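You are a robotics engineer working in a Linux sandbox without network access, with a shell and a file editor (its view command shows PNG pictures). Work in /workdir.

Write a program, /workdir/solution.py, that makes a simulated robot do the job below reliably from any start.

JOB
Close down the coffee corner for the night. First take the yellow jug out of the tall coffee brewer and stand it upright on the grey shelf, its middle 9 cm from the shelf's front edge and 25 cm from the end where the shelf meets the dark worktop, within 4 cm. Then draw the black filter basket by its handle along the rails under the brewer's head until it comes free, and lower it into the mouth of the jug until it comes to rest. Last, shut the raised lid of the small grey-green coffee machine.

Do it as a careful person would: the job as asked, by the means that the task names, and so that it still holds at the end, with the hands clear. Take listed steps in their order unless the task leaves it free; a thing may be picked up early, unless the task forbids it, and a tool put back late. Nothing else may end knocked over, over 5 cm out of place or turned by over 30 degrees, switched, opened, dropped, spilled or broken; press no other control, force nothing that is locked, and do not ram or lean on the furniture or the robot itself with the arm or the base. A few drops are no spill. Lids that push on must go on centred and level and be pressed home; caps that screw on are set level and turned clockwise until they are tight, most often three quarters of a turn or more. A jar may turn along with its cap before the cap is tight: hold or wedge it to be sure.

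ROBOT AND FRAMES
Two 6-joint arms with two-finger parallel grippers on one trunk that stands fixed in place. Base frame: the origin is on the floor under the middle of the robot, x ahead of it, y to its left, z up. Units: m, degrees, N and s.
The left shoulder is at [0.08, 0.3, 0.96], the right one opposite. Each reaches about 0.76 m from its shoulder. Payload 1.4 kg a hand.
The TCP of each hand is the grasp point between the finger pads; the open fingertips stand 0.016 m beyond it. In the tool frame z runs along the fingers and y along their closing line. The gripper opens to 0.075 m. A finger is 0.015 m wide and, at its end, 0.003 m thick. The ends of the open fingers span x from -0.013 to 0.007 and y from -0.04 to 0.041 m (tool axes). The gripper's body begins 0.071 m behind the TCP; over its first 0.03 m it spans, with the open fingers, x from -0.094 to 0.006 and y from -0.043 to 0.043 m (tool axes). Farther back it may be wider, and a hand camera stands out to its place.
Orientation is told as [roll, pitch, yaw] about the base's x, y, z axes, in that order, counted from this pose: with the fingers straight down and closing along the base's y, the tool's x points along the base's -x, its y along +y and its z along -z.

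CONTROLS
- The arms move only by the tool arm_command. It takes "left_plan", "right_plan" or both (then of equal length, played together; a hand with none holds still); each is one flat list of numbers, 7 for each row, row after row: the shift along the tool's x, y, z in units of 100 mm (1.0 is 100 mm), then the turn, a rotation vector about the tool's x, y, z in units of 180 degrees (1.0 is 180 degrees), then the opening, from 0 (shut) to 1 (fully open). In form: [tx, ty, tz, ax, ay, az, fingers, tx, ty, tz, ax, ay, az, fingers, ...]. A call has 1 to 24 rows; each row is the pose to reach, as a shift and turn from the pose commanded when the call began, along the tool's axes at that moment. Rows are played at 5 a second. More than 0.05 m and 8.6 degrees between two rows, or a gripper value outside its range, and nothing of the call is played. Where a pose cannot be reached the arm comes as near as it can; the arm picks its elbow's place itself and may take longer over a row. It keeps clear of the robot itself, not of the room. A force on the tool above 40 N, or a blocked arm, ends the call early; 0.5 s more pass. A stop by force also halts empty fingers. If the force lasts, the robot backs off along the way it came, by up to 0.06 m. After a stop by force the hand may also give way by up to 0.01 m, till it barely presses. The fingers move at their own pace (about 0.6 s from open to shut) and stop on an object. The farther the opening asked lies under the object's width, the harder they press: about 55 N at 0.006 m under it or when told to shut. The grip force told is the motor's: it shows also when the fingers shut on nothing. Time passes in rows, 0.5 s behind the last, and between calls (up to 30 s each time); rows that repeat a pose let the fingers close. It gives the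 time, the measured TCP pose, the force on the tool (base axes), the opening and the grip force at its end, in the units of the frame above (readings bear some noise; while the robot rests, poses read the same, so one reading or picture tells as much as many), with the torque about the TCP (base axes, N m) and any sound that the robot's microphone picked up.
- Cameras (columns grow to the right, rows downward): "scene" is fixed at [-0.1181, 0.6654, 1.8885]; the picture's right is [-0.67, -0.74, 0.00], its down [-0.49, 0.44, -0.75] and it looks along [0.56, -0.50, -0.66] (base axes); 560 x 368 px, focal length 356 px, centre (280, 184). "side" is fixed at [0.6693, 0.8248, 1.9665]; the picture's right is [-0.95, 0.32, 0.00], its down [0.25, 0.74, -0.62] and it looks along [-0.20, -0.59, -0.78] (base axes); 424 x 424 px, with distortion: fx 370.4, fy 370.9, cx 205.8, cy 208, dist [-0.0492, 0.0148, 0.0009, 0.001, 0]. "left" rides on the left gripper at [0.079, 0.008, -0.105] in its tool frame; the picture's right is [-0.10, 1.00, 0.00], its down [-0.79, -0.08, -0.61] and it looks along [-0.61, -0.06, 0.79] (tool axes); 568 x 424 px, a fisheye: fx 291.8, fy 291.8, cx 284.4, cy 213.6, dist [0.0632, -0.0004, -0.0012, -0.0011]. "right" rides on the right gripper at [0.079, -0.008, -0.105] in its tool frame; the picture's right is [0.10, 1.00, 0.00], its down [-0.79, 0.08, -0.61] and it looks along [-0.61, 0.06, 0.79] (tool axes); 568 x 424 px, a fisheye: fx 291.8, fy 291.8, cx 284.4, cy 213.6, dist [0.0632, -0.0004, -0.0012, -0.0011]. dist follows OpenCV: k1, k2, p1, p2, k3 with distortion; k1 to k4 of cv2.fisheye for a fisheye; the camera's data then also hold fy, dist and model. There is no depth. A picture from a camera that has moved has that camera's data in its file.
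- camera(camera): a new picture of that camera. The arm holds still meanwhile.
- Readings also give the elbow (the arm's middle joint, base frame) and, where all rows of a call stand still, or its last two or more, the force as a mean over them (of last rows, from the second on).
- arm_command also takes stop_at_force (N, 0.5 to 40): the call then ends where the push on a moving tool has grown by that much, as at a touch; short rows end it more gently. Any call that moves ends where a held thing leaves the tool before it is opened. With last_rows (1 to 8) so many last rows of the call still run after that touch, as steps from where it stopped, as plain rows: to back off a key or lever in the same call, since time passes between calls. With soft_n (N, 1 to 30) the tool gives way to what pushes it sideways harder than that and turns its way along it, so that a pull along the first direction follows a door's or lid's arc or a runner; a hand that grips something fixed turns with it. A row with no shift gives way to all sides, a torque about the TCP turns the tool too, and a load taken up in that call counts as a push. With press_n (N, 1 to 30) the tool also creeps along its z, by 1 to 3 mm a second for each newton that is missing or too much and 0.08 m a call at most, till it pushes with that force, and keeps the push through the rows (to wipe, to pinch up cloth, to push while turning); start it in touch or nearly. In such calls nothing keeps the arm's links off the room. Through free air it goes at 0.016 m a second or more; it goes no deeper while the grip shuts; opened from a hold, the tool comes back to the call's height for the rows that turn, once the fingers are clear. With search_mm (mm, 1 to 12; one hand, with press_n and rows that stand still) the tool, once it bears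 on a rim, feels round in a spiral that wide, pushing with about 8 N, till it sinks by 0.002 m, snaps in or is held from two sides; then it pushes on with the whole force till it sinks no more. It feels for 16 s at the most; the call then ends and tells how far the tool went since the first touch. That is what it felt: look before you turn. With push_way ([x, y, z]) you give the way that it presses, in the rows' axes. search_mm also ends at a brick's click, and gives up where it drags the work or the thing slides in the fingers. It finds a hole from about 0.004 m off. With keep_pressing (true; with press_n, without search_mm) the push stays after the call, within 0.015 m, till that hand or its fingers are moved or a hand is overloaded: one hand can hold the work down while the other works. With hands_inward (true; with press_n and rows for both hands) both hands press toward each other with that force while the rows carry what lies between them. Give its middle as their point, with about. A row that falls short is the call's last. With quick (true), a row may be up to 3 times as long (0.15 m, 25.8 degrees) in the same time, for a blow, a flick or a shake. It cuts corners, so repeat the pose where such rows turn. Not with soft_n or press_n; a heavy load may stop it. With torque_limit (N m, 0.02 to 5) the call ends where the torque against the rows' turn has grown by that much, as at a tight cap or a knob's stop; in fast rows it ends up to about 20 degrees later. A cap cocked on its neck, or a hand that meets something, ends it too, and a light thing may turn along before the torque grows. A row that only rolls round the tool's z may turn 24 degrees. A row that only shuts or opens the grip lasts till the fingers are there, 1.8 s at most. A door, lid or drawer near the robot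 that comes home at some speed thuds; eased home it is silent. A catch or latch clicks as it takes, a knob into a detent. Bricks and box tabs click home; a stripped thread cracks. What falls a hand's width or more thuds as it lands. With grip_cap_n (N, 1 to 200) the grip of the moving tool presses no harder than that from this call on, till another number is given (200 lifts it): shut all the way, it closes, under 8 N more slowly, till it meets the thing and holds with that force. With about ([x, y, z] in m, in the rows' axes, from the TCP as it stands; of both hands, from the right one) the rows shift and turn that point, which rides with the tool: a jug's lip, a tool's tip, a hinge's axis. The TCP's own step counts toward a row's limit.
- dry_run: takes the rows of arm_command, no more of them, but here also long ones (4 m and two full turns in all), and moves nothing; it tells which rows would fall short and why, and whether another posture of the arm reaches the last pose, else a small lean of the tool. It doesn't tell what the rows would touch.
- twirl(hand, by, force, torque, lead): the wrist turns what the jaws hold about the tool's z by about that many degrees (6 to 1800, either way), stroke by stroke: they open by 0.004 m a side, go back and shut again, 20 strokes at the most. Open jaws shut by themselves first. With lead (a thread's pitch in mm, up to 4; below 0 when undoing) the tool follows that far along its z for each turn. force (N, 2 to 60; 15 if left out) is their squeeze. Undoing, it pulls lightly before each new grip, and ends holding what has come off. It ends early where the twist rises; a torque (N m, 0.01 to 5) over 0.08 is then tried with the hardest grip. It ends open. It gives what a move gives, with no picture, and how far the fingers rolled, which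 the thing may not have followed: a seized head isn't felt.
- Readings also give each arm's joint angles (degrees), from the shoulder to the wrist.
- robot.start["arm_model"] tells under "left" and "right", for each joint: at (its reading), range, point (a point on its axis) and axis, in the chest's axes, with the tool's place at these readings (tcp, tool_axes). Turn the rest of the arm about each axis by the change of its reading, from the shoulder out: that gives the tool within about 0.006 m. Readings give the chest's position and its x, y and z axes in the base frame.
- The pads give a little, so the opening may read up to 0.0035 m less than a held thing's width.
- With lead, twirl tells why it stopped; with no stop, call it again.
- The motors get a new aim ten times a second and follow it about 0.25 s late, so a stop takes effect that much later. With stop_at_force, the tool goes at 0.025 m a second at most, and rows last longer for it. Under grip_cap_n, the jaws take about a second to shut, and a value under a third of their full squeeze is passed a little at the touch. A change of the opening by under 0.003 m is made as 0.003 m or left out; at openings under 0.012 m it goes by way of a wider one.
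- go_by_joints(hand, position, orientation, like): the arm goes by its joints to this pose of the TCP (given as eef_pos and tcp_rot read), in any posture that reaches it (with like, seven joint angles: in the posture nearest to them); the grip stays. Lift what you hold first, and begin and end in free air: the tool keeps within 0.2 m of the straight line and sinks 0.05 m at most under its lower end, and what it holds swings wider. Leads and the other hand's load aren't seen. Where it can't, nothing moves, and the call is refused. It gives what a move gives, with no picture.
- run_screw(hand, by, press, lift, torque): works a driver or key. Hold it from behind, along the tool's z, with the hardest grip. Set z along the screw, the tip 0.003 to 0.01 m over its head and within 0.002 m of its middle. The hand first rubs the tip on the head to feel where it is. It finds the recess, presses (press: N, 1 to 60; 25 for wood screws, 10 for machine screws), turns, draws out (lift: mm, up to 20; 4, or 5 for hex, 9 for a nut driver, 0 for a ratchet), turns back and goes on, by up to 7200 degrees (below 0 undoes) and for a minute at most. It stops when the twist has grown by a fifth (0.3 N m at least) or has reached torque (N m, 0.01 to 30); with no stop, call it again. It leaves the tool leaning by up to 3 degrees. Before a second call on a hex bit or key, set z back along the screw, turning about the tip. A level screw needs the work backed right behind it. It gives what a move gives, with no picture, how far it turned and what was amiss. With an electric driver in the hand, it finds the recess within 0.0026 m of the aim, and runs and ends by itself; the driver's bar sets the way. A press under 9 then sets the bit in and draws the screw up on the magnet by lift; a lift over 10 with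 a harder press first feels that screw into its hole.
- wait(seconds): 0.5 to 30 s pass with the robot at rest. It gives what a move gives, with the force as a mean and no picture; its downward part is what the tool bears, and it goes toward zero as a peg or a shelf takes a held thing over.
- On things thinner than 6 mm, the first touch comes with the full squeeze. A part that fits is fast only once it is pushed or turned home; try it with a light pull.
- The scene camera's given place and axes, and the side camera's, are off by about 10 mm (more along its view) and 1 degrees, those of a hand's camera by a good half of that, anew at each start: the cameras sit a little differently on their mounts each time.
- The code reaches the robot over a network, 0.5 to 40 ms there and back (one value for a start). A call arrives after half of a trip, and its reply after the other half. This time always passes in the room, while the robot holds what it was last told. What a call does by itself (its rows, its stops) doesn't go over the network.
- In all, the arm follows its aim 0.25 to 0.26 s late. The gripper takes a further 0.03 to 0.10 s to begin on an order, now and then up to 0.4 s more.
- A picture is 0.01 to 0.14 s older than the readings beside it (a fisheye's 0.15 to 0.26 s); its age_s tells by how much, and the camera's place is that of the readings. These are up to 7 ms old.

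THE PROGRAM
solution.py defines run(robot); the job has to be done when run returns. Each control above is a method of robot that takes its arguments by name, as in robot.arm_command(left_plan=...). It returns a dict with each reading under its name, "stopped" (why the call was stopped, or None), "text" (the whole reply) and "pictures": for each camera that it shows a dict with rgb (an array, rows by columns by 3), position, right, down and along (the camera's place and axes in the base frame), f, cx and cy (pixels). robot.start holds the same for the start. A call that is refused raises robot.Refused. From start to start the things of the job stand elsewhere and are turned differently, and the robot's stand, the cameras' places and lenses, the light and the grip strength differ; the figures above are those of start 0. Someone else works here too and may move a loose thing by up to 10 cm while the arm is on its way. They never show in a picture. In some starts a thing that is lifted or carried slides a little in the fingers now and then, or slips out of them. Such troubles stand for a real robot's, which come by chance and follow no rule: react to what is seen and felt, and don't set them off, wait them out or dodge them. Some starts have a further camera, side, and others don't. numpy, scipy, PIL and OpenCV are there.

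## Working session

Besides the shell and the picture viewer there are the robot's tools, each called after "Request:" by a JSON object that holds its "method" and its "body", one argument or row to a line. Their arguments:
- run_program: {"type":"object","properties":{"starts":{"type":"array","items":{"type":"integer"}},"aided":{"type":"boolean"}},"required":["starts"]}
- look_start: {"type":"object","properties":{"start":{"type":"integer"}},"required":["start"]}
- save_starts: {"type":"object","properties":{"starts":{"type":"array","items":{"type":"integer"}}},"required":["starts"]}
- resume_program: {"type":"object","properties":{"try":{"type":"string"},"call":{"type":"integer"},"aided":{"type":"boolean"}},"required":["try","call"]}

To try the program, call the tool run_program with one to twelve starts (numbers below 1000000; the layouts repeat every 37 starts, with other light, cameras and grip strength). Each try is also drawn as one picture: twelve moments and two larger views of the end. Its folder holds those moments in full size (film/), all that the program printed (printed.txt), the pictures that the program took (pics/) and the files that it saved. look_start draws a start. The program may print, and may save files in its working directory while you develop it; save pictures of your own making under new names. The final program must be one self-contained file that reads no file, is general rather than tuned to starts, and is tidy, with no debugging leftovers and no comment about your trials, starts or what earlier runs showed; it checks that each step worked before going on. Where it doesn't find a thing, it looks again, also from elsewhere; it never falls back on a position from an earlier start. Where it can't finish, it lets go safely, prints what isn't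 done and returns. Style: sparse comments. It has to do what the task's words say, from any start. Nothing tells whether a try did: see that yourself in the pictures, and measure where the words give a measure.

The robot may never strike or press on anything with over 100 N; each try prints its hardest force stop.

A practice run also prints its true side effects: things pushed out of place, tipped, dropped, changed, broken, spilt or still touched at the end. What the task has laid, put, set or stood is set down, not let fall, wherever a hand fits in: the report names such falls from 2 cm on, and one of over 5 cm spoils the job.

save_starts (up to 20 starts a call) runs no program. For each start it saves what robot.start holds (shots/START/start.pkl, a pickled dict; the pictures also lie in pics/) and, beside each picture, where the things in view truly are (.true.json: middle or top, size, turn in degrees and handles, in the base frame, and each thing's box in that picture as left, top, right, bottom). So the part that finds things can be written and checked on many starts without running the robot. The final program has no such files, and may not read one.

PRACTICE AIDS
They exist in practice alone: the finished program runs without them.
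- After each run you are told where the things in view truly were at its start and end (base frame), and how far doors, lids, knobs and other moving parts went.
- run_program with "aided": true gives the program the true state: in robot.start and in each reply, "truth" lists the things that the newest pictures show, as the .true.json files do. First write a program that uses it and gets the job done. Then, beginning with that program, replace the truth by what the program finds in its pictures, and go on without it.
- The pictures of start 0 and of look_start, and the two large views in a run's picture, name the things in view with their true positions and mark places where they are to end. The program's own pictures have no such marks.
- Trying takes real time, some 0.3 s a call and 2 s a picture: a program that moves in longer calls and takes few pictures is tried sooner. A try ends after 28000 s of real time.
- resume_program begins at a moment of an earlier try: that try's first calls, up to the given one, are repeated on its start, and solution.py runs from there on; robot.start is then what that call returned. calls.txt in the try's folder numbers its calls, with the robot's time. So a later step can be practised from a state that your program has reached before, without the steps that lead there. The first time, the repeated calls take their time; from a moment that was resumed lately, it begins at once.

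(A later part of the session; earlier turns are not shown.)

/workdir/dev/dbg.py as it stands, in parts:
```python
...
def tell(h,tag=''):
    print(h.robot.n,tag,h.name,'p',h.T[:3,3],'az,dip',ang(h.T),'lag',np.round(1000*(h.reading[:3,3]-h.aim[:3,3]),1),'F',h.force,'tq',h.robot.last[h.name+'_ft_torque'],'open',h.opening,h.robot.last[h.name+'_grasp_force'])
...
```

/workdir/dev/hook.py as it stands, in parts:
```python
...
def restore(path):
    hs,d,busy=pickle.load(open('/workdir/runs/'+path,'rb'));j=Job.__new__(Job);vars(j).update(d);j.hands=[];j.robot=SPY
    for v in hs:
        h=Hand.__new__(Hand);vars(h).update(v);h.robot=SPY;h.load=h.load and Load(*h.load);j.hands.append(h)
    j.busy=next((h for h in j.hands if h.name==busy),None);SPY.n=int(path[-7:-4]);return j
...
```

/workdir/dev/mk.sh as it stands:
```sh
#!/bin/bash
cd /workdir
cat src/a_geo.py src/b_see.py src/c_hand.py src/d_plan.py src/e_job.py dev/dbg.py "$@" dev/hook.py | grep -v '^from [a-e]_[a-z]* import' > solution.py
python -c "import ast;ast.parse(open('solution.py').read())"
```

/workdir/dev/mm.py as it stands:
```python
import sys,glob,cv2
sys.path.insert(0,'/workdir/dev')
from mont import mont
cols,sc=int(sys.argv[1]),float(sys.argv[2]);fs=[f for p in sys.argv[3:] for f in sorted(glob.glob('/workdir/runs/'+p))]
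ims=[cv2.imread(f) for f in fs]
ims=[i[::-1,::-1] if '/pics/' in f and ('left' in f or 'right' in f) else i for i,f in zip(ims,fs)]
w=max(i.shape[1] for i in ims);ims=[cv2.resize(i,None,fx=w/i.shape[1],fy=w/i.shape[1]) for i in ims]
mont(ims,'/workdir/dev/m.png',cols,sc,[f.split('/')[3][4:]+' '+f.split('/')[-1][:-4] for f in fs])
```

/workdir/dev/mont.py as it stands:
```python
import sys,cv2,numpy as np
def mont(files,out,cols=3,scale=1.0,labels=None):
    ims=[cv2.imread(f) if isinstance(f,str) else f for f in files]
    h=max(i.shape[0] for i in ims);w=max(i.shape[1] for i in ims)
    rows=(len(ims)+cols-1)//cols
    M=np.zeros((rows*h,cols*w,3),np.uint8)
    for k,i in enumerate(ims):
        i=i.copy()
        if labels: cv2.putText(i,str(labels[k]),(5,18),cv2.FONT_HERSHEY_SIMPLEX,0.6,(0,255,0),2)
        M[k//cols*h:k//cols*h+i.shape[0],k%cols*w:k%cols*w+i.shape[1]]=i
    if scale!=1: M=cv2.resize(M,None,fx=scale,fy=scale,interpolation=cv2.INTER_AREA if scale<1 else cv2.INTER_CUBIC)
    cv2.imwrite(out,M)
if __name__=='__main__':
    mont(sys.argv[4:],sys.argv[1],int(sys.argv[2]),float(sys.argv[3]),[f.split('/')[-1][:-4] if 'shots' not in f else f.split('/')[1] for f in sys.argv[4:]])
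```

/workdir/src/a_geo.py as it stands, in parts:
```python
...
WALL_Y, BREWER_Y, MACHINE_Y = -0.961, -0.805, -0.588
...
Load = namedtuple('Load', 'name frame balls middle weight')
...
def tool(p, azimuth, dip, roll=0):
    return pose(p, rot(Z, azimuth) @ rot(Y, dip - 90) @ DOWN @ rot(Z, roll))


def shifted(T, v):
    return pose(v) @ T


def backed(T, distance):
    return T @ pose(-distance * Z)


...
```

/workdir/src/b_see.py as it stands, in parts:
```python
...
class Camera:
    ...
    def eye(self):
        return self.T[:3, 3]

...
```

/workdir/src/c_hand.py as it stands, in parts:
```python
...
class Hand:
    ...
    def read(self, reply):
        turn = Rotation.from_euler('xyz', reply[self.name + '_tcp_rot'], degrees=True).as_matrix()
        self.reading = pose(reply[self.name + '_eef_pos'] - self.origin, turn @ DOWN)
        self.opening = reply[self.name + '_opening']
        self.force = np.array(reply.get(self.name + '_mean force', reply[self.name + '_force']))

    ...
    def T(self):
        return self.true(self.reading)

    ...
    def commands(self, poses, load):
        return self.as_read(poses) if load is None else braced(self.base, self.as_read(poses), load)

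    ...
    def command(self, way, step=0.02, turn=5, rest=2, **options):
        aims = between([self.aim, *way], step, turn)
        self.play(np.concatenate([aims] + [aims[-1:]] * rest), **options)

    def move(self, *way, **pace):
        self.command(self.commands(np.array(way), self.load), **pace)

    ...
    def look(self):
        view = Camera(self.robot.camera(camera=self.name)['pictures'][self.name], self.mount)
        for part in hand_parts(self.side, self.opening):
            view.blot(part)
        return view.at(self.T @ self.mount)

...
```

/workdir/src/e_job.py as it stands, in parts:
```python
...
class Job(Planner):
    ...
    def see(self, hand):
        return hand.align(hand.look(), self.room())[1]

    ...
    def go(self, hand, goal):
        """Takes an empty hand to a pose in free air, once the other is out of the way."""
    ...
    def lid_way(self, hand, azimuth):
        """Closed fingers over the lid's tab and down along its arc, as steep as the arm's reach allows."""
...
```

Request:
{"method": "run_program", "body": {
  "starts": [9,26],
  "aided": true
}}

```text
start 9: the program ran to its end; ended at 157 s after 89 calls; force stops 0; side effects: none; picture: runs/010_start9/film.png
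truly, at the start (base frame, m): yellow coffee jug middle [0.562, -0.248, 1.023], turned 91.0 degrees; coffee shelf top [0.55, 0.2, 0.9], turned -90.0 degrees; mesh filter basket middle [0.524, -0.235, 1.273], turned -90.0 degrees; coffee pad machine lid middle [0.637, -0.018, 1.251], turned to 60.0 degrees (shut 0.0, open 95.0); filter coffee brewer cord middle [0.525, -0.353, 0.922]; filter coffee brewer plug middle [0.51, -0.375, 1.0], turned -180.0 degrees; steel airpot middle [0.684, 0.166, 1.052], turned -152.0 degrees; kitchen roll middle [0.765, 0.3, 1.027], turned -90.0 degrees; coffee pad machine brew button middle [0.516, -0.018, 1.1], slid to -0.0 (shut 0.0, open 0.004); coffee pad machine middle [0.647, -0.018, 1.035], turned -90.0 degrees
truly, at the end (base frame, m): yellow coffee jug middle [0.522, 0.341, 0.995], turned 90.0 degrees; coffee shelf top [0.55, 0.2, 0.9], turned -90.0 degrees; mesh filter basket middle [0.49, 0.278, 1.069], turned -42.0 degrees; coffee pad machine lid middle [0.594, -0.018, 1.196], turned to 2.5 degrees (shut 0.0, open 95.0); filter coffee brewer plug middle [0.51, -0.375, 1.0], turned -180.0 degrees; filter coffee brewer brew button middle [0.464, -0.297, 1.392], slid to -0.0 (shut 0.0, open 0.004); filter coffee brewer cord middle [0.525, -0.353, 0.922]
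truly, parts that move: coffee pad machine lid turns from 0 (shut) to 95 (open) degrees: 60 at the start, 2.2 to 60 on the way, 2.5 at the end; coffee pad machine brew button slides from 0 (shut) to 4 (open) mm: -0 at the start, -0 to -0 on the way, -0 at the end; filter coffee brewer brew button slides from 0 (shut) to 4 (open) mm: -0 at the start, -0 to -0 on the way, -0 at the end; filter coffee brewer tank lid turns from 0 (shut) to 100 (open) degrees: -0 at the start, -0 to -0 on the way, -0 at the end; steel airpot lid turns from 0 (shut) to 105 (open) degrees: -0 at the start, -0 to -0 on the way, -0 at the end; steel airpot pump button slides from 0 (shut) to 32 (open) mm: -0 at the start, -0 to -0 on the way, -0 at the end; coffee drawers top drawer slides from 0 (shut) to 390 (open) mm: 0 at the start, 0 to 0 on the way, 0 at the end
.22] tq [0.0, -0.12, 0.03] open 0.0134 0.1
72 err [-2.   0.  17.9] 3.5 right p [ 0.128 -0.588  0.415] az,dip [10.8 -5.3] lag [-2.   0.  17.9] F [3.62 1.99 4.23] tq [0.02, -0.08, -0.01] open 0.0134 0.1
73 err [-0.2 -1.7  4.2] 0.7 right p [ 0.12 -0.59  0.39] az,dip [10.3  1.3] lag [-0.2 -1.7  4.2] F [-2.61 -2.5  -3.19] tq [0.02, -0.07, -0.01] open 0.0134 0.0
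74 err [ 4.7  0.8 -3.9] 0.3 right p [ 0.117 -0.587  0.371] az,dip [10.3  4. ] lag [ 4.7  0.8 -3.9] F [3.53 1.86 1.94] tq [0.03, -0.04, 0.0] open 0.0134 0.0
75 err [ 1.4 -2.6  2.9] 0.8 right p [ 0.106 -0.591  0.365] az,dip [10.1  7.3] lag [ 1.4 -2.6  2.9] F [1.49 0.38 0.65] tq [0.05, -0.05, -0.03] open 0.0134 0.1
76 err [-0.  -3.4  6.9] 1.3 right p [ 0.099 -0.591  0.356] az,dip [10.  10.8] lag [-0.  -3.4  6.9] F [-0.69 -1.48 -0.47] tq [0.04, -0.08, 0.03] open 0.0134 0.1
77 err [ 2.1 -0.1  1.1] 0.4 right p [ 0.097 -0.588  0.337] az,dip [ 9.8 13.6] lag [ 2.1 -0.1  1.1] F [2.69 1.32 2.76] tq [0.03, -0.06, 0.03] open 0.0134 0.0
78 err [-0.7 -1.5  4. ] 0.8 right p [ 0.091 -0.589  0.327] az,dip [ 9.7 17.3] lag [-0.7 -1.5  4. ] F [-7.57 -6.4  -9.05] tq [0.01, -0.08, 0.01] open 0.0134 0.0
79 err [ 2.4  1.2 10.3] 2.2 right p [ 0.092 -0.587  0.319] az,dip [10.2 17.9] lag [ 2.4  1.2 10.3] F [4.97 4.1  6.14] tq [-0.1, 0.0, 0.03] open 0.0134 0.0
81 err [ 3.2  2.  19.5] 3.9 right p [ 0.093 -0.586  0.319] az,dip [10.4 16.4] lag [ 3.2  2.  19.5] F [5.95 4.78 8.25] tq [-0.03, -0.01, 0.04] open 0.0134 0.1
82 err [ 3.1  2.7 29. ] 5.4 right p [ 0.093 -0.585  0.318] az,dip [10.7 15. ] lag [ 3.1  2.7 29. ] F [4.75 3.46 7.64] tq [-0.05, -0.03, 0.05] open 0.0134 0.0
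83 err [ 3.1  2.  38.3] 7.2 right p [ 0.093 -0.586  0.317] az,dip [10.9 13.4] lag [ 3.1  2.  38.3] F [3.68 3.11 7.56] tq [-0.02, 0.01, 0.0] open 0.0134 0.1
84 err [ 5.2  2.9 52.1] 9.9 right p [ 0.095 -0.585  0.316] az,dip [11.3 11.1] lag [ 5.2  2.9 52.1] F [4.4  3.41 8.43] tq [-0.04, -0.08, 0.04] open 0.0134 0.0
85 err [ 5.6  3.5 66. ] 12.3 right p [ 0.096 -0.584  0.315] az,dip [11.6  8.9] lag [ 5.6  3.5 66. ] F [2.99 2.71 8.82] tq [-0.09, -0.1, -0.03] open 0.0134 0.0
87 err [ 3.6  2.1 -4.7] 0.6 right p [ 0.001 -0.602  0.359] az,dip [10.1 20.4] lag [ 3.6  2.1 -4.7] F [-0.15 -1.64 -4.14] tq [0.03, -0.05, 0.02] open 0.0134 0.0
88 align right 0.57 shift [ -6.1 -10.1  -6.5] turn [-1.7  0.4  1.1]
-- park t 152.9
89 err [-0.2 -0.3  1.3] 0.4 right p [-0.162 -1.01   0.251] az,dip [-35.   49.6] lag [-0.2 -0.3  1.3] F [ 0.63  1.46 -1.34] tq [-0.04, 0.0, -0.03] open 0.0134 0.0

start 26: the program ran to its end; ended at 32 s after 17 calls; force stops 0; side effects: none; picture: runs/010_start26/film.png
truly, at the start (base frame, m): yellow coffee jug middle [0.54, -0.173, 1.023], turned 5.0 degrees; coffee shelf top [0.55, 0.25, 0.9], turned -90.0 degrees; mesh filter basket middle [0.524, -0.185, 1.273], turned -90.0 degrees; coffee pad machine lid middle [0.637, 0.032, 1.251], turned to 60.0 degrees (shut 0.0, open 95.0); filter coffee brewer cord middle [0.525, -0.303, 0.922]; filter coffee brewer plug middle [0.51, -0.325, 1.0], turned -180.0 degrees; steel airpot middle [0.684, 0.216, 1.052], turned -152.0 degrees; coffee pad machine brew button middle [0.516, 0.032, 1.1], slid to -0.0 (shut 0.0, open 0.004); coffee pad machine middle [0.647, 0.032, 1.035], turned -90.0 degrees; kitchen roll middle [0.765, 0.35, 1.027], turned -90.0 degrees
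truly, at the end (base frame, m): yellow coffee jug middle [0.568, -0.185, 1.023], turned 5.0 degrees; coffee shelf top [0.55, 0.25, 0.9], turned -90.0 degrees; mesh filter basket middle [0.524, -0.185, 1.273], turned -90.0 degrees; coffee pad machine lid middle [0.637, 0.032, 1.251], turned to 60.0 degrees (shut 0.0, open 95.0); filter coffee brewer plug middle [0.51, -0.325, 1.0], turned -180.0 degrees; filter coffee brewer brew button middle [0.464, -0.247, 1.392], slid to -0.0 (shut 0.0, open 0.004); filter coffee brewer cord middle [0.525, -0.303, 0.922]; coffee pad machine brew button middle [0.516, 0.032, 1.1], slid to -0.0 (shut 0.0, open 0.004); coffee pad machine middle [0.647, 0.032, 1.035], turned -90.0 degrees; filter coffee brewer tank lid middle [0.594, -0.185, 1.453], turned to -0.0 degrees (shut 0.0, open 100.0); pad machine water tank middle [0.742, 0.032, 1.038], turned -90.0 degrees; coffee pad machine plug middle [0.831, -0.042, 1.02], turned -90.0 degrees
truly, parts that move: coffee pad machine lid turns from 0 (shut) to 95 (open) degrees: 60 at the start, 60 to 60 on the way, 60 at the end; coffee pad machine brew button slides from 0 (shut) to 4 (open) mm: -0 at the start, -0 to -0 on the way, -0 at the end; steel airpot lid turns from 0 (shut) to 105 (open) degrees: -0 at the start, -0 to -0 on the way, -0 at the end; filter coffee brewer brew button slides from 0 (shut) to 4 (open) mm: -0 at the start, -0 to -0 on the way, -0 at the end; filter coffee brewer tank lid turns from 0 (shut) to 100 (open) degrees: -0 at the start, -0 to -0 on the way, -0 at the end
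 tq [0.07, 0.03, 0.05] open 0.075 0.1
12 align right 0.68 shift [ -9.6  -3.3 -10.5] turn [-3.3  3.5  1.2]
12   fit 0.76 [ 0.1   -0.806  0.029] yaw -0.0 tilt 0.0 toward -171 truth [ 0.102 -0.807  0.028] yaw 5.0 tilt 0
13 err [-0.6  0.2 -1.5] 0.8 right p [-0.064 -0.959  0.238] az,dip [39.6 35.7] lag [-0.6  0.2 -1.5] F [-1.43  2.06 -3.8 ] tq [-0.04, -0.06, -0.02] open 0.075 0.1
14 align right 0.53 shift [-10.7   8.8  -7. ] turn [1.3 2.  1. ]
14   fit 0.66 [ 0.102 -0.807  0.028] yaw 0.0 tilt 0.0 toward -8 truth [ 0.102 -0.807  0.028] yaw 5.0 tilt 0
SURVEY [ 0.101 -0.807  0.028] yaw -39.0 tilt 0.0 toward 0
-- move_jug t 25.2
PLAN right rim az,dip [51. 20.] roll 0.0 G [-0.062  0.008  0.184] -> [ 0.07  -0.8    0.035] yaw -119.0 tilt 0.0 toward 0
-- take t 25.2
15 err [-2.7 -0.4 -2.1] 0.3 right p [ 0.002 -0.828  0.251] az,dip [51.2 20.1] lag [-2.7 -0.4 -2.1] F [-3.39 -0.09 -3.83] tq [0.01, 0.01, 0.01] open 0.0359 0.0
16 align right 0.65 shift [ -8.6   3.  -11.6] turn [-0.3  2.7  1. ]
-- refit_jug t 29.4
16   fit 0.37 [ 0.098 -0.814  0.028] yaw -50.5 tilt 0.1 toward -46 truth [ 0.102 -0.807  0.028] yaw 5.0 tilt 0
  !! refit_jug the jug is not where it was
  !! take the jug is not where it was
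-- let_go t 29.4
17 grip 0.036 right p [ 0.004 -0.833  0.246] az,dip [51.1 21.8] lag [-2.7 -0.3 -2. ] F [-2.77 -0.02 -2.78] tq [0.03, 0.01, 0.03] open 0.0359 0.1
  !! move_jug the jug is not where it was
  !! move_jug the jug is not where it was
Traceback (most recent call last):
  File "solution.py", line 1286, in run
    try: (globals().get('test') or _run)(SPY)
         ~~~~~~~~~~~~~~~~~~~~~~~~~~~~~~~^^^^^
  File "solution.py", line 1193, in run
    job.shelve_jug()
    ~~~~~~~~~~~~~~^^
  File "solution.py", line 1112, in shelve_jug
    self.move_jug()
    ~~~~~~~~~~~~~^^
  File "solution.py", line 1241, in g
    try: r=f(s,*a,**k)
           ~^^^^^^^^^^
  File "solution.py", line 1241, in g
    try: r=f(s,*a,**k)
           ~^^^^^^^^^^
  File "solution.py", line 1086, in move_jug
    self.take(hand, 'jug', grip, self.refit_jug)
    ~~~~~~~~~^^^^^^^^^^^^^^^^^^^^^^^^^^^^^^^^^^^
  File "solution.py", line 1241, in g
    try: r=f(s,*a,**k)
           ~^^^^^^^^^^
  File "solution.py", line 1023, in take
    refit(self.see(hand))
    ~~~~~^^^^^^^^^^^^^^^^
  File "solution.py", line 1241, in g
    try: r=f(s,*a,**k)
           ~^^^^^^^^^^
  File "solution.py", line 1017, in refit_jug
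    raise Setback('the jug is not where it was')
<run_path>.Setback: the jug is not where it was
```

```bash
cd /workdir; sed -n '/move_basket/,$p' runs/010_start9/printed.txt | cut -c1-200 | head -48; sed -n 1,14p runs/010_start26/printed.txt | cut -c1-200; cd dev; python mm.py 4 0.4 '010_start9/v0[4-9][0-9]_lk*jpg'
```

```text
-- move_basket t 67.2
PLAN basket right bar az,dip [0. 5.] roll 0.0 G [-0.122  0.    -0.002] -> [ 0.08  -0.254  0.202] yaw 50.0 tilt 0.0 toward 0
-- take t 67.2
-- park t 67.2
35 err [-0.8  0.  -1.4] 0.4 left p [-0.143 -0.146  0.249] az,dip [26.2 50. ] lag [-0.8  0.  -1.4] F [-2.17  0.56 -4.05] tq [0.04, -0.04, -0.05] open 0.0382 0.0
36 err [-0.5 -0.1 -0.3] 0.4 right p [-0.048 -0.805  0.404] az,dip [-0.   5.2] lag [-0.5 -0.1 -0.3] F [-0.18 -1.86 -1.15] tq [0.0, 0.06, -0.01] open 0.048 0.0
37 align right 0.72 shift [ -6.6 -10.2  -7. ] turn [-1.4  0.9  0.9]
38 err [ 0.1  0.1 -2. ] 0.4 right p [-0.048 -0.805  0.402] az,dip [-0.3  5.1] lag [ 0.1  0.1 -2. ] F [-0.68 -0.08 -2.75] tq [-0.07, 0.06, -0.04] open 0.048 0.0
39 err [-2.2  0.4 -5.1] 0.7 right p [ 0.005 -0.805  0.394] az,dip [-0.3  5.6] lag [-2.2  0.4 -5.1] F [-2.45  0.75 -4.19] tq [0.02, 0.06, 0.0] open 0.048 0.0
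40 trim right p [ 0.007 -0.805  0.401] az,dip [0.2 4.8] lag [-2.3  0.2 -2.7] F [-3.    0.57 -4.69] tq [0.01, 0.04, -0.06] open 0.048 0.1
41 trim right p [ 0.007 -0.805  0.402] az,dip [0.2 4.6] lag [-1.9  0.2  0.4] F [1.24 0.54 3.66] tq [-0.05, 0.07, -0.03] open 0.048 0.1
42 grip 0.000 right p [ 0.008 -0.804  0.401] az,dip [0.2 4.6] lag [-1.   0.9 -1. ] F [-1.08 -0.74  0.83] tq [0.05, -0.17, 0.02] open 0.0216 50.7
44 err [ 0.4 -0.1 -4.5] 1.5 right p [-0.136 -0.804  0.396] az,dip [0.3 5.8] lag [ 1.6  1.1 -8.6] F [ 1.89 -0.33  1.12] tq [0.03, 0.08, 0.06] open 0.0216 50.7
46 err [-1.3 -1.2 -9.2] 3.0 right p [-0.138 -0.805  0.352] az,dip [0.1 6.9] lag [ -0.3  -0.1 -13.6] F [-0.33  1.35  1.66] tq [-0.08, 0.23, 0.04] open 0.0216 51.2
49 err [ -0.3   2.3 -29.7] 4.5 right p [ 0.002 -0.344  0.246] az,dip [50.2  9. ] lag [  0.5   3.7 -41. ] F [2.05 3.8  0.84] tq [-0.17, 0.13, 0.01] open 0.0216 50.8
50 align right 0.78 shift [ -3.8 -10.9 -11.4] turn [-2.3 -0.   1.3]
52 err [  1.    0.7 -21.8] 3.4 right p [ 0.003 -0.346  0.258] az,dip [50.2  7.8] lag [  2.    2.1 -33. ] F [-3.21 -4.71 -0.39] tq [-0.05, -0.01, 0.03] open 0.0216 51.1
53 trim right p [ 0.004 -0.345  0.274] az,dip [50.1  5.5] lag [  4.1   3.3 -38.4] F [0.76 1.29 0.57] tq [-0.11, 0.06, 0.02] open 0.0216 50.9
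54 trim right p [ 0.002 -0.347  0.281] az,dip [50.2  4.7] lag [  4.6   3.3 -37.3] F [3.89 4.43 0.61] tq [-0.19, 0.13, 0.04] open 0.0216 51.2
55 err [ 1.9 -0.5 -5.1] 1.1 right p [ 0.004 -0.347  0.205] az,dip [49.7  5.4] lag [  2.2  -0.1 -16.4] F [3.12 5.08 1.55] tq [-0.1, 0.12, -0.03] open 0.0215 50.7
-- set_down t 107.4
57 err [ 3.1  0.7 11.7] 1.9 right p [ 0.005 -0.346  0.201] az,dip [49.7  2.8] lag [3.2 0.9 0.4] F [4.3 6.6 2.8] tq [-0.06, 0.13, -0.07] open 0.0215 51.1
58 err [ 2.3  1.3 10.7] 2.0 right p [ 0.004 -0.345  0.2  ] az,dip [49.9  2.6] lag [ 2.3  1.3 10.7] F [1.13 2.07 1.85] tq [-0.01, 0.02, -0.06] open 0.0215 50.6
-- let_go t 110.6
60 grip 0.048 right p [ 0.005 -0.345  0.201] az,dip [49.8  2.5] lag [ 2.7  1.1 11. ] F [-0.12 -0.18 -0.07] tq [-0.01, 0.01, -0.01] open 0.0475 0.1
61 err [ 3.4  0.4 -7.4] 0.8 right p [-0.027 -0.387  0.196] az,dip [49.7  3.4] lag [ 3.4  0.4 -7.4] F [4.99 5.75 1.25] tq [-0.1, 0.11, 0.01] open 0.0475 0.0
-- shut_lid t 114.5
63 err [-3.6  0.5  2.5] 0.5 right p [ 0.083 -0.601  0.441] az,dip [ 10.3 -20.3] lag [-3.6  0.5  2.5] F [-4.81 -3.73 -4.3 ] tq [0.02, -0.02, 0.04] open 0.0134 0.1
64 align right 0.6 shift [-4.9 -8.1 -6.7] turn [-2.6  0.   1. ]
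65 err [-3.5 -1.   4.9] 1.0 right p [ 0.162 -0.589  0.444] az,dip [  9.8 -19. ] lag [-3.5 -1.   4.9] F [-8.53 -4.74 -7.42] tq [0.02, -0.03, -0.07] open 0.0134 0.0
66 trim right p [ 0.164 -0.589  0.443] az,dip [ 10.1 -18.4] lag [-5.6 -1.5  9.2] F [-6.94 -3.19 -4.08] tq [0.01, -0.03, -0.04] open 0.0134 0.1
67 trim right p [ 0.164 -0.588  0.443] az,dip [ 10.  -18.6] lag [-6.7 -1.3 13.7] F [2.55 2.83 4.83] tq [-0.07, 0.06, -0.06] open 0.0134 0.0
69 err [-4.6  0.1 17.8] 3.6 right p [ 0.161 -0.588  0.442] az,dip [ 10.4 -17.3] lag [-4.6  0.1 17.8] F [5.18 4.28 5.89] tq [-0.01, -0.03, -0.05] open 0.0134 0.2
70 err [-2.7  1.  18.7] 4.0 right p [ 0.15  -0.587  0.435] az,dip [ 10.7 -13.7] lag [-2.7  1.  18.7] F [4.26 3.46 4.49] tq [0.03, -0.06, 0.0] open 0.0134 0.0
71 err [-4.   0.4 16.5] 2.8 right p [ 0.137 -0.588  0.424] az,dip [10.6 -8.5] lag [-4.   0.4 16.5] F [-2.15 -1.54 -1.22] tq [0.0, -0.12, 0.03] open 0.0134 0.1
72 err [-2.   0.  17.9] 3.5 right p [ 0.128 -0.588  0.415] az,dip [10.8 -5.3] lag [-2.   0.  17.9] F [3.62 1.99 4.23] tq [0.02, -0.08, -0.01] open 0.0134 0.1
73 err [-0.2 -1.7  4.2] 0.7 right p [ 0.12 -0.59  0.39] az,dip [10.3  1.3] lag [-0.2 -1.7  4.2] F [-2.61 -2.5  -3.19] tq [0.02, -0.07, -0.01] open 0.0134 0.0
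74 err [ 4.7  0.8 -3.9] 0.3 right p [ 0.117 -0.587  0.371] az,dip [10.3  4. ] lag [ 4.7  0.8 -3.9] F [3.53 1.86 1.94] tq [0.03, -0.04, 0.0] open 0.0134 0.0
75 err [ 1.4 -2.6  2.9] 0.8 right p [ 0.106 -0.591  0.365] az,dip [10.1  7.3] lag [ 1.4 -2.6  2.9] F [1.49 0.38 0.65] tq [0.05, -0.05, -0.03] open 0.0134 0.1
76 err [-0.  -3.4  6.9] 1.3 right p [ 0.099 -0.591  0.356] az,dip [10.  10.8] lag [-0.  -3.4  6.9] F [-0.69 -1.48 -0.47] tq [0.04, -0.08, 0.03] open 0.0134 0.1
77 err [ 2.1 -0.1  1.1] 0.4 right p [ 0.097 -0.588  0.337] az,dip [ 9.8 13.6] lag [ 2.1 -0.1  1.1] F [2.69 1.32 2.76] tq [0.03, -0.06, 0.03] open 0.0134 0.0
78 err [-0.7 -1.5  4. ] 0.8 right p [ 0.091 -0.589  0.327] az,dip [ 9.7 17.3] lag [-0.7 -1.5  4. ] F [-7.57 -6.4  -9.05] tq [0.01, -0.08, 0.01] open 0.0134 0.0
79 err [ 2.4  1.2 10.3] 2.2 right p [ 0.092 -0.587  0.319] az,dip [10.2 17.9] lag [ 2.4  1.2 10.3] F [4.97 4.1  6.14] tq [-0.1, 0.0, 0.03] open 0.0134 0.0
81 err [ 3.2  2.  19.5] 3.9 right p [ 0.093 -0.586  0.319] az,dip [10.4 16.4] lag [ 3.2  2.  19.5] F [5.95 4.78 8.25] tq [-0.03, -0.01, 0.04] open 0.0134 0.1
82 err [ 3.1  2.7 29. ] 5.4 right p [ 0.093 -0.585  0.318] az,dip [10.7 15. ] lag [ 3.1  2.7 29. ] F [4.75 3.46 7.64] tq [-0.05, -0.03, 0.05] open 0.0134 0.0
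83 err [ 3.1  2.  38.3] 7.2 right p [ 0.093 -0.586  0.317] az,dip [10.9 13.4] lag [ 3.1  2.  38.3] F [3.68 3.11 7.56] tq [-0.02, 0.01, 0.0] open 0.0134 0.1
84 err [ 5.2  2.9 52.1] 9.9 right p [ 0.095 -0.585  0.316] az,dip [11.3 11.1] lag [ 5.2  2.9 52.1] F [4.4  3.41 8.43] tq [-0.04, -0.08, 0.04] open 0.0134 0.0
85 err [ 5.6  3.5 66. ] 12.3 right p [ 0.096 -0.584  0.315] az,dip [11.6  8.9] lag [ 5.6  3.5 66. ] F [2.99 2.71 8.82] tq [-0.09, -0.1, -0.03] open 0.0134 0.0
-- get_bearings t 0.0
1 err [-0.4 -1.  -5.6] 0.8 left p [-0.049 -0.327  0.05 ] az,dip [-149.7   89.4] lag [-0.4 -1.  -5.6] F [ 2.8  1.4 -1.6] tq [0.01, -0.11, -0.07] open 0.075 0.0
2 err [ 1.1 -0.9 -2.8] 0.7 left p [-0.14  -0.454  0.247] az,dip [-30.4  50.5] lag [ 1.1 -0.9 -2.8] F [ 0.12  1.13 -3.02] tq [-0.04, -0.05, -0.03] open 0.075 0.1
3 align left 0.7 shift [-12.4   5.6  -4.4] turn [ 3.2 -0.1 -1.4]
4 err [-0.3 -2.1 -2. ] 0.7 left p [-0.152 -0.18   0.248] az,dip [33.9 50.3] lag [-0.3 -2.1 -2. ] F [1.4 1.  3.2] tq [-0.08, 0.09, -0.08] open 0.075 0.1
5 err [-1.6 -0.5 -4.2] 0.8 right p [-0.141 -0.925  0.05 ] az,dip [-105.4   89.3] lag [-1.6 -0.5 -4.2] F [ 0.5  0.7 -1.9] tq [-0.02, -0.02, 0.02] open 0.075 0.0
6 err [-0.6 -0.3 -5.6] 1.2 right p [-0.143 -0.792  0.244] az,dip [30.7 51.2] lag [-0.6 -0.3 -5.6] F [ 0.81 -0.52 -1.29] tq [-0.02, 0.05, 0.04] open 0.075 0.0
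7 align right 0.58 shift [-12.8  -3.3 -10.5] turn [-1.9  2.9  1.3]
8 err [-2.2  2.4 -2.9] 0.6 right p [-0.156 -1.071  0.247] az,dip [-34.8  50.4] lag [-2.2  2.4 -2.9] F [1.3 1.9 0.5] tq [0.02, 0.06, -0.01] open 0.075 0.1
9 err [-2.7 -2.  -3.8] 1.0 right p [-0.071 -0.875  0.264] az,dip [19.2 42.6] lag [-2.7 -2.  -3.8] F [-2.77 -0.44 -5.  ] tq [0.01, 0.05, -0.07] open 0.075 0.1
10 align right 0.56 shift [-12.4   3.3 -11.4] turn [-0.8  3.5  1.2]
10   fit 0.79 [ 0.074 -0.795  0.028] yaw 0.0 tilt 0.0 toward -79 truth [ 0.074 -0.795  0.028] yaw 5.0 tilt 0
11 err [-0.5 -0.8 -0.5] 0.5 right p [-0.068 -0.737  0.24 ] az,dip [-19.9  35.5] lag [-0.5 -0.8 -0.5] F [-1.16 -4.58 -5.91] tq [0.07, 0.03, 0.05] open 0.075 0.1
12 align right 0.68 shift [ -9.6  -3.3 -10.5] turn [-3.3  3.5  1.2]
```

View /workdir/dev/m.png

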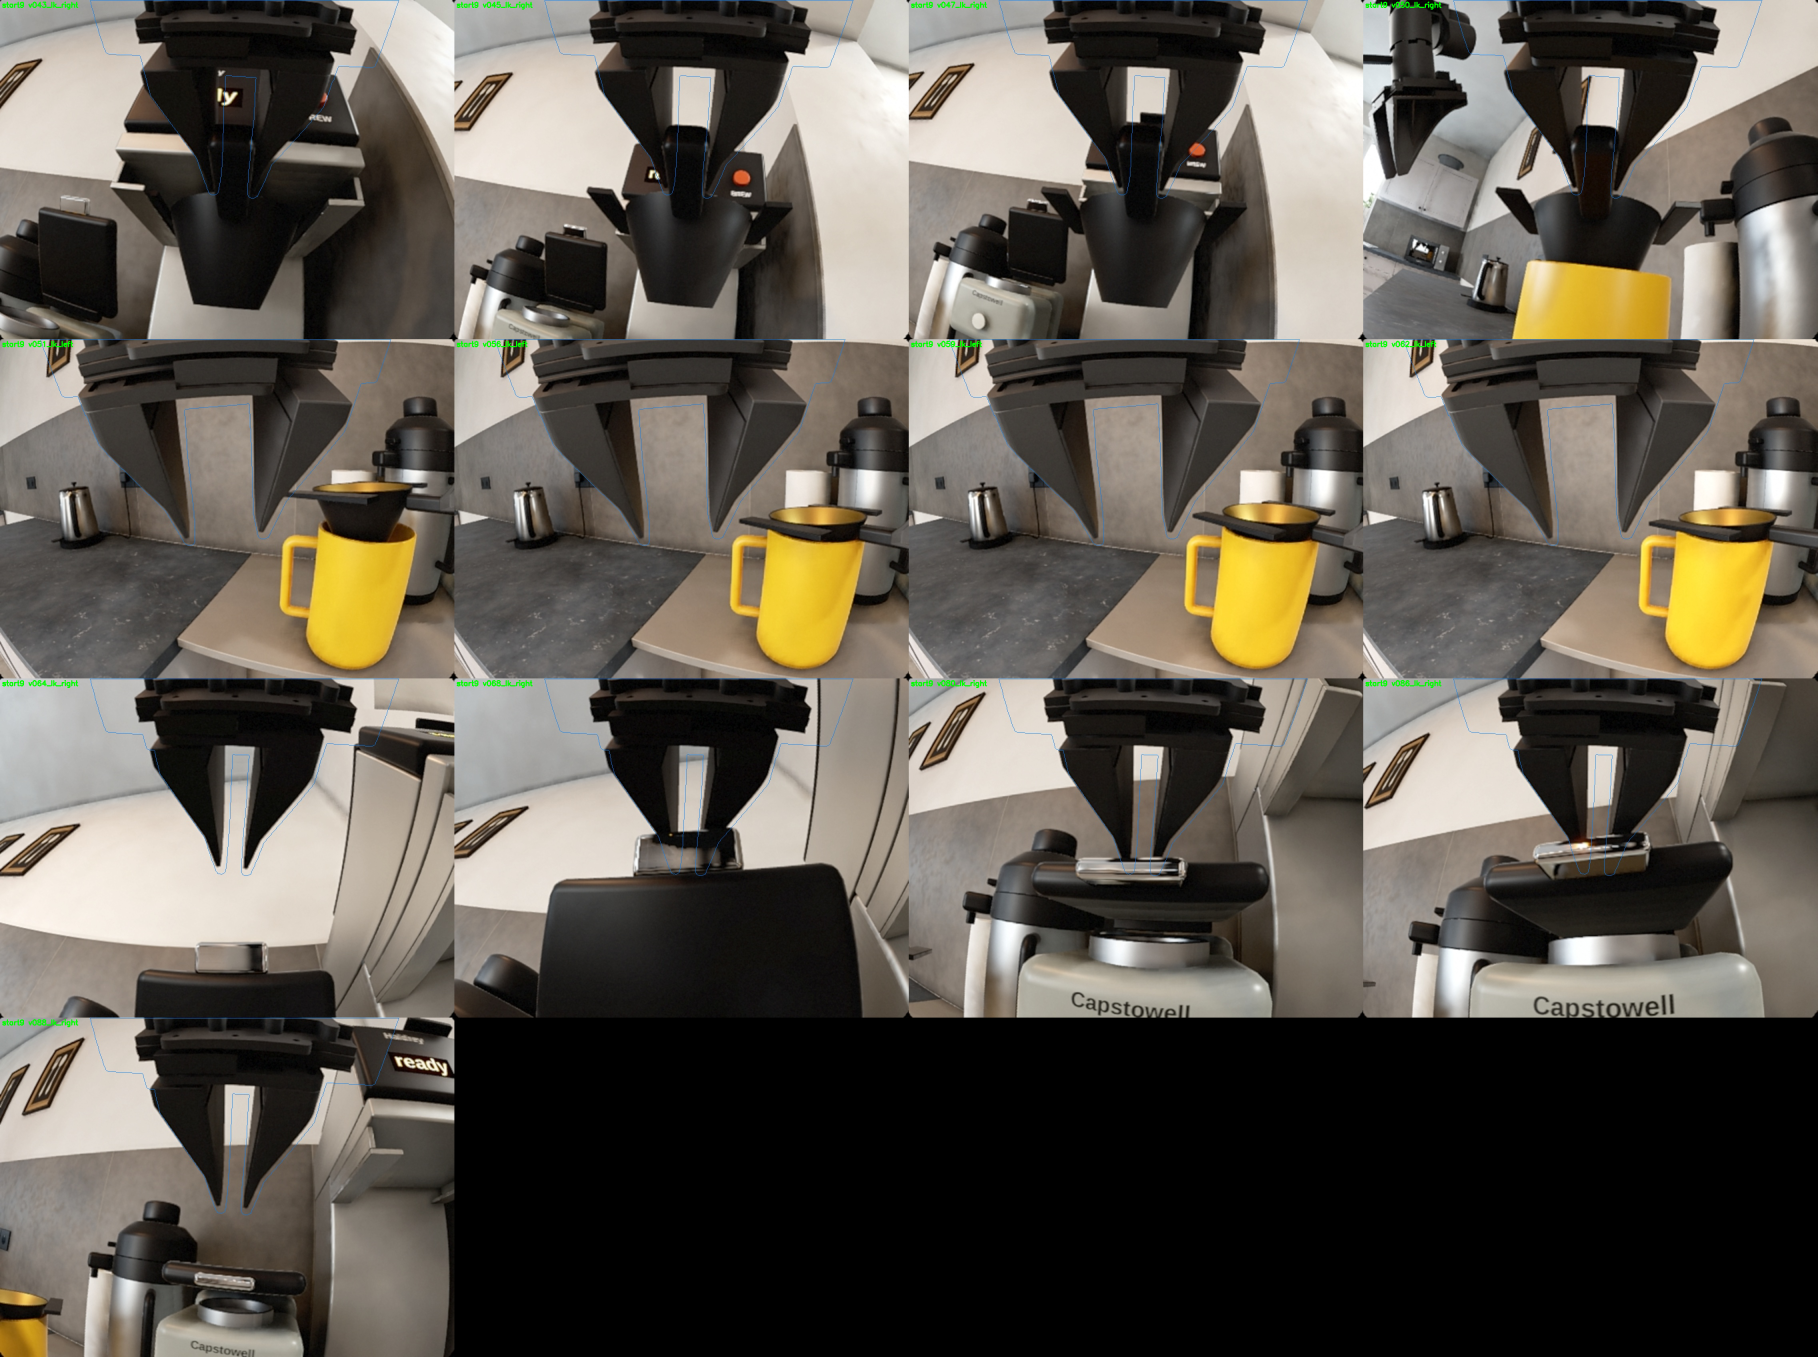

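View /workdir/runs/010_start9/film.png

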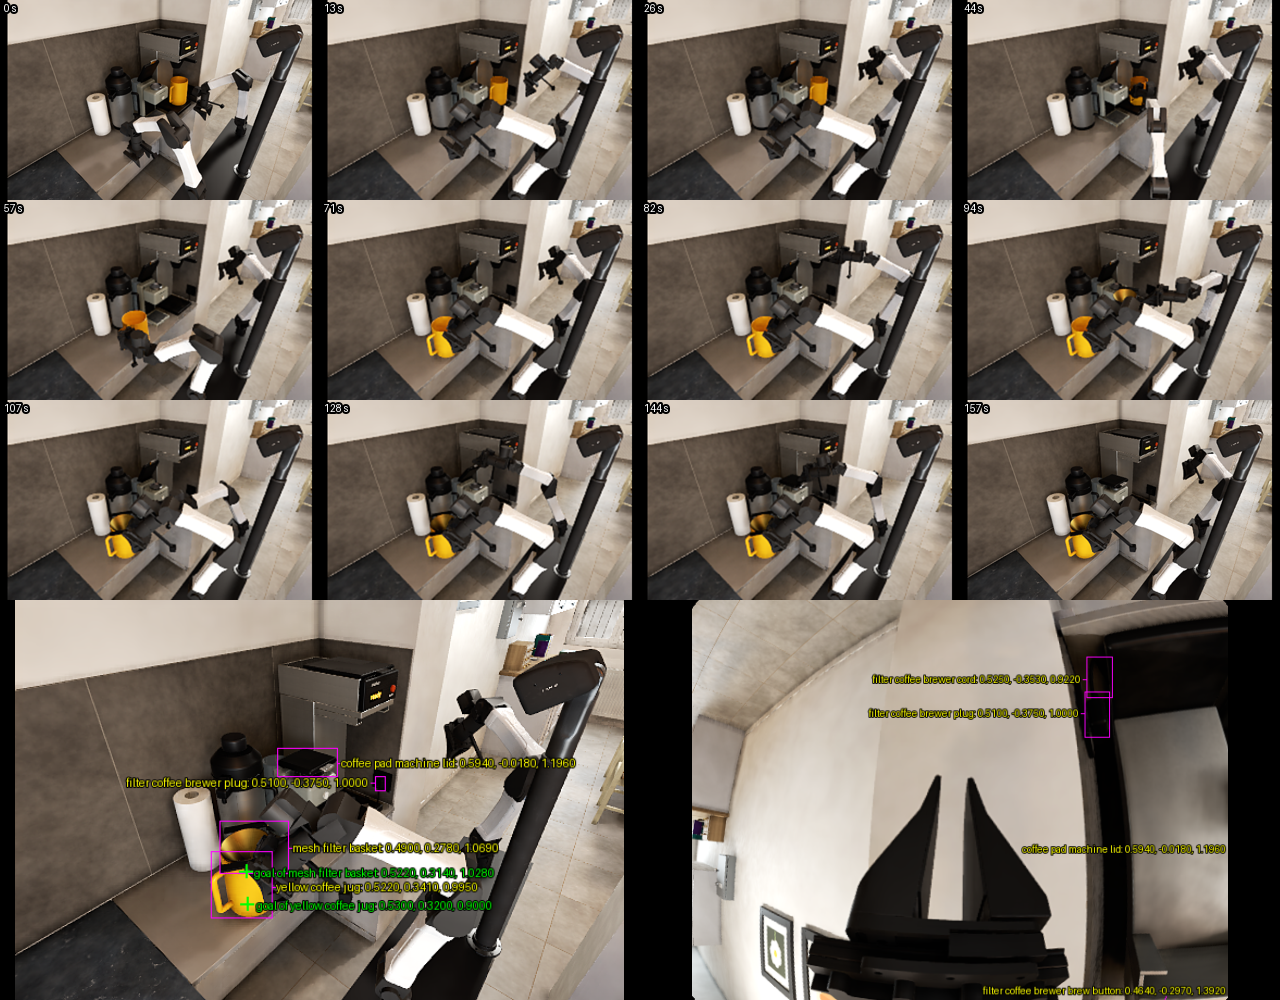

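```bash
cd /workdir; ls runs/010_start9/*.pkl | grep state; sed -n 60,66p runs/010_start9/calls.txt | cut -c1-200; cat > dev/p2.py <<'E'
def test(robot):
    j=restore('010_start9/state062.pkl');hand=j.hands[1];az=10
    hand.grip=.014
    j.go(hand,j.lid_way(hand,az)[0]);j.see(hand)
    way=j.lid_way(hand,az)
    way=way[:7]+[tool((.108,MACHINE_Y,.345),az,4),tool((.098,MACHINE_Y,.312),az,3)]
    hand.move(*way[:2],step=.012);hand.move(*way[2:],step=.008,turn=3);hand.look()
    for F in range(3,28,2):
        push=Load('push',np.eye(4),None,(0,0,-.02),-F)
        hand.command(hand.commands(way[-1][None],push),step=.008,turn=3,rest=3)
        print('F',F,repr(robot.last['text'].split('time_s')[0]),[ (k,v) for k,v in robot.last.items() if 'sound' in k or 'hear' in k])
        if F%4==1: hand.look();print(robot.truth['coffee pad machine lid']['now'])
        if 'click' in robot.last['text']: print(robot.last['text']);break
    hand.look();print(robot.truth['coffee pad machine lid']['now'])
    hand.move(way[-1],shifted(backed(way[-1],.1),.02*Z),step=.012);j.lid=0;j.see(hand)
E
dev/mk.sh dev/p2.py
```

```text
runs/010_start9/state012.pkl
runs/010_start9/state034.pkl
runs/010_start9/state062.pkl
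60 112.6 s arm_command
61 114.5 s arm_command
62 114.6 s camera
63 118.3 s arm_command
64 118.3 s camera
65 121.3 s arm_command
66 122.5 s arm_command
```

Request:
{"method": "resume_program", "body": {
  "try": "010_start9",
  "call": 62,
  "aided": true
}}

```text
start 9: the program ran to its end; ended at 140 s after 16 calls; force stops 0; side effects: none; picture: runs/011_start9/film.png
truly, at the start (base frame, m): yellow coffee jug middle [0.562, -0.248, 1.023], turned 91.0 degrees; coffee shelf top [0.55, 0.2, 0.9], turned -90.0 degrees; mesh filter basket middle [0.524, -0.235, 1.273], turned -90.0 degrees; coffee pad machine lid middle [0.637, -0.018, 1.251], turned to 60.0 degrees (shut 0.0, open 95.0); filter coffee brewer cord middle [0.525, -0.353, 0.922]; filter coffee brewer plug middle [0.51, -0.375, 1.0], turned -180.0 degrees; steel airpot middle [0.684, 0.166, 1.052], turned -152.0 degrees; kitchen roll middle [0.765, 0.3, 1.027], turned -90.0 degrees; coffee pad machine brew button middle [0.516, -0.018, 1.1], slid to -0.0 (shut 0.0, open 0.004); coffee pad machine middle [0.647, -0.018, 1.035], turned -90.0 degrees
truly, at the end (base frame, m): yellow coffee jug middle [0.522, 0.341, 0.995], turned 90.0 degrees; coffee shelf top [0.55, 0.2, 0.9], turned -90.0 degrees; mesh filter basket middle [0.49, 0.278, 1.069], turned -42.0 degrees; coffee pad machine lid middle [0.594, -0.018, 1.196], turned to 2.5 degrees (shut 0.0, open 95.0); coffee pad machine brew button middle [0.516, -0.018, 1.1], slid to -0.0 (shut 0.0, open 0.004); coffee pad machine middle [0.648, -0.018, 1.035], turned -90.0 degrees; steel airpot lid middle [0.715, 0.163, 1.23], turned to -0.0 degrees (shut 0.0, open 105.0); steel airpot pump button middle [0.715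, 0.163, 1.288], slid to -0.0 (shut 0.0, open 0.032); pad machine water tank middle [0.742, -0.018, 1.038], turned -90.0 degrees; steel airpot middle [0.684, 0.166, 1.052], turned -152.0 degrees; filter coffee brewer tank lid middle [0.594, -0.235, 1.453], turned to -0.0 degrees (shut 0.0, open 100.0); coffee pad machine plug middle [0.831, -0.092, 1.02], turned -90.0 degrees; filter coffee brewer brew button middle [0.464, -0.297, 1.392], slid to -0.0 (shut 0.0, open 0.004); filter coffee brewer plug middle [0.51, -0.375, 1.0], turned -180.0 degrees; kitchen roll middle [0.765, 0.3, 1.027], turned -90.0 degrees
truly, parts that move: coffee pad machine lid turns from 0 (shut) to 95 (open) degrees: 60 at the start, 1.9 to 60 on the way, 2.5 at the end; coffee pad machine brew button slides from 0 (shut) to 4 (open) mm: -0 at the start, -0 to -0 on the way, -0 at the end; filter coffee brewer brew button slides from 0 (shut) to 4 (open) mm: -0 at the start, -0 to -0 on the way, -0 at the end; filter coffee brewer tank lid turns from 0 (shut) to 100 (open) degrees: -0 at the start, -0 to -0 on the way, -0 at the end; steel airpot lid turns from 0 (shut) to 105 (open) degrees: -0 at the start, -0 to -0 on the way, -0 at the end; steel airpot pump button slides from 0 (shut) to 32 (open) mm: -0 at the start, -0 to -0 on the way, -0 at the end; coffee drawers top drawer slides from 0 (shut) to 390 (open) mm: 0 at the start, 0 to 0 on the way, 0 at the end
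0.01, 0.01, 0.05] open 0.0134 0.1
64 align right 0.6 shift [-5.2 -7.9 -6.9] turn [-2.6  0.   1. ]
65 err [-3.6 -1.5  5.1] 0.7 right p [ 0.162 -0.59   0.444] az,dip [  9.8 -18.7] lag [-3.6 -1.5  5.1] F [-6.91 -4.01 -6.3 ] tq [0.0, -0.02, -0.04] open 0.0134 0.1
66 err [2.8 0.5 3.4] 1.0 right p [ 0.101 -0.588  0.315] az,dip [9.8 2.2] lag [2.8 0.5 3.4] F [6.09 3.35 4.83] tq [-0.02, 0.07, 0.08] open 0.0136 0.7
68 trim right p [ 0.102 -0.587  0.314] az,dip [9.9 2. ] lag [ 0.5 -1.6 23.5] F [1.66 0.47 3.52] tq [-0.08, 0.1, -0.04] open 0.0136 0.5
F 3 '' []
69 trim right p [ 0.102 -0.586  0.313] az,dip [9.9 1.9] lag [-1.7 -3.  36.8] F [-0.9  -1.17  4.09] tq [-0.05, 0.12, 0.01] open 0.0136 0.5
F 5 '' []
2.3
71 trim right p [ 0.102 -0.586  0.312] az,dip [9.8 2. ] lag [-3.4 -4.8 49.9] F [-2.13 -1.35  5.04] tq [-0.11, 0.16, 0.02] open 0.0136 0.3
F 7 '' []
72 trim right p [ 0.103 -0.586  0.312] az,dip [9.6 2. ] lag [-4.4 -6.6 63.2] F [-6.38 -4.35  3.98] tq [-0.12, 0.17, 0.05] open 0.0136 0.2
F 9 '' []
2.1
74 trim right p [ 0.106 -0.585  0.311] az,dip [9.3 1.6] lag [-4.2 -6.9 76.4] F [-6.34 -4.43  5.39] tq [-0.12, 0.19, 0.06] open 0.0137 0.6
F 11 '' []
75 trim right p [ 0.108 -0.584  0.31 ] az,dip [9.1 1.7] lag [-4.  -7.5 89.8] F [-7.27 -5.07  6.15] tq [-0.18, 0.23, 0.04] open 0.0137 1.4
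F 13 '' []
2.0
77 trim right p [ 0.112 -0.582  0.309] az,dip [8.9 1.2] lag [ -2.7  -7.8 103. ] F [-7.04 -4.57  9.22] tq [-0.26, 0.38, 0.01] open 0.0137 1.5
F 15 '' []
  STOP 78 stopped in row 5 (right hand): the arm was blocked (hand on something outside); the commanded pose is now the measured one | 
Traceback (most recent call last):
  File "solution.py", line 1301, in run
    try: (globals().get('test') or _run)(SPY)
         ~~~~~~~~~~~~~~~~~~~~~~~~~~~~~~~^^^^^
  File "solution.py", line 1243, in test
    hand.command(hand.commands(way[-1][None],push),step=.008,turn=3,rest=3)
    ~~~~~~~~~~~~^^^^^^^^^^^^^^^^^^^^^^^^^^^^^^^^^^^^^^^^^^^^^^^^^^^^^^^^^^^
  File "solution.py", line 1256, in g
    try: r=f(s,*a,**k)
           ~^^^^^^^^^^
  File "solution.py", line 745, in command
    self.play(np.concatenate([aims] + [aims[-1:]] * rest), **options)
    ~~~~~~~~~^^^^^^^^^^^^^^^^^^^^^^^^^^^^^^^^^^^^^^^^^^^^^^^^^^^^^^^^
  File "solution.py", line 741, in play
    raise Setback(f'the {self.name} arm was stopped ({stopped})')
<run_path>.Setback: the right arm was stopped (stopped in row 5 (right hand): the arm was blocked (hand on something outside); the commanded pose is now the measured one)
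```

```bash
cd /workdir; cat > dev/p2.py <<'E'
def test(robot):
    j=restore('010_start9/state062.pkl');hand=j.hands[1];az=10
    hand.grip=.014
    j.go(hand,j.lid_way(hand,az)[0]);j.see(hand)
    way=j.lid_way(hand,az)
    way=way[:7]+[tool((.108,MACHINE_Y,.345),az,4),tool((.094,MACHINE_Y,.314),az,10)]
    hand.move(*way[:2],step=.012);hand.move(*way[2:],step=.008,turn=3)
    push=Load('push',np.eye(4),None,(0,0,-.02),-6)
    hand.command(hand.commands(way[-1][None],push),step=.008,turn=3,rest=3)
    for F in (15,22,30,30):
        down=hand.aim[:3,:3].T@-Z
        r=robot.arm_command(right_plan=[0,0,0,0,0,0,.014/.075]*16,press_n=F,push_way=down.tolist());hand.read(r);tell(hand,F);print(r['text'].split('time_s')[0],r['right_joint angles'])
        hand.look();print(robot.truth['coffee pad machine lid']['now'])
        if 'click' in r['text']: print(r['text']);break
    hand.read(robot.wait(seconds=1));tell(hand)
E
dev/mk.sh dev/p2.py
```

```text
(no output)
```

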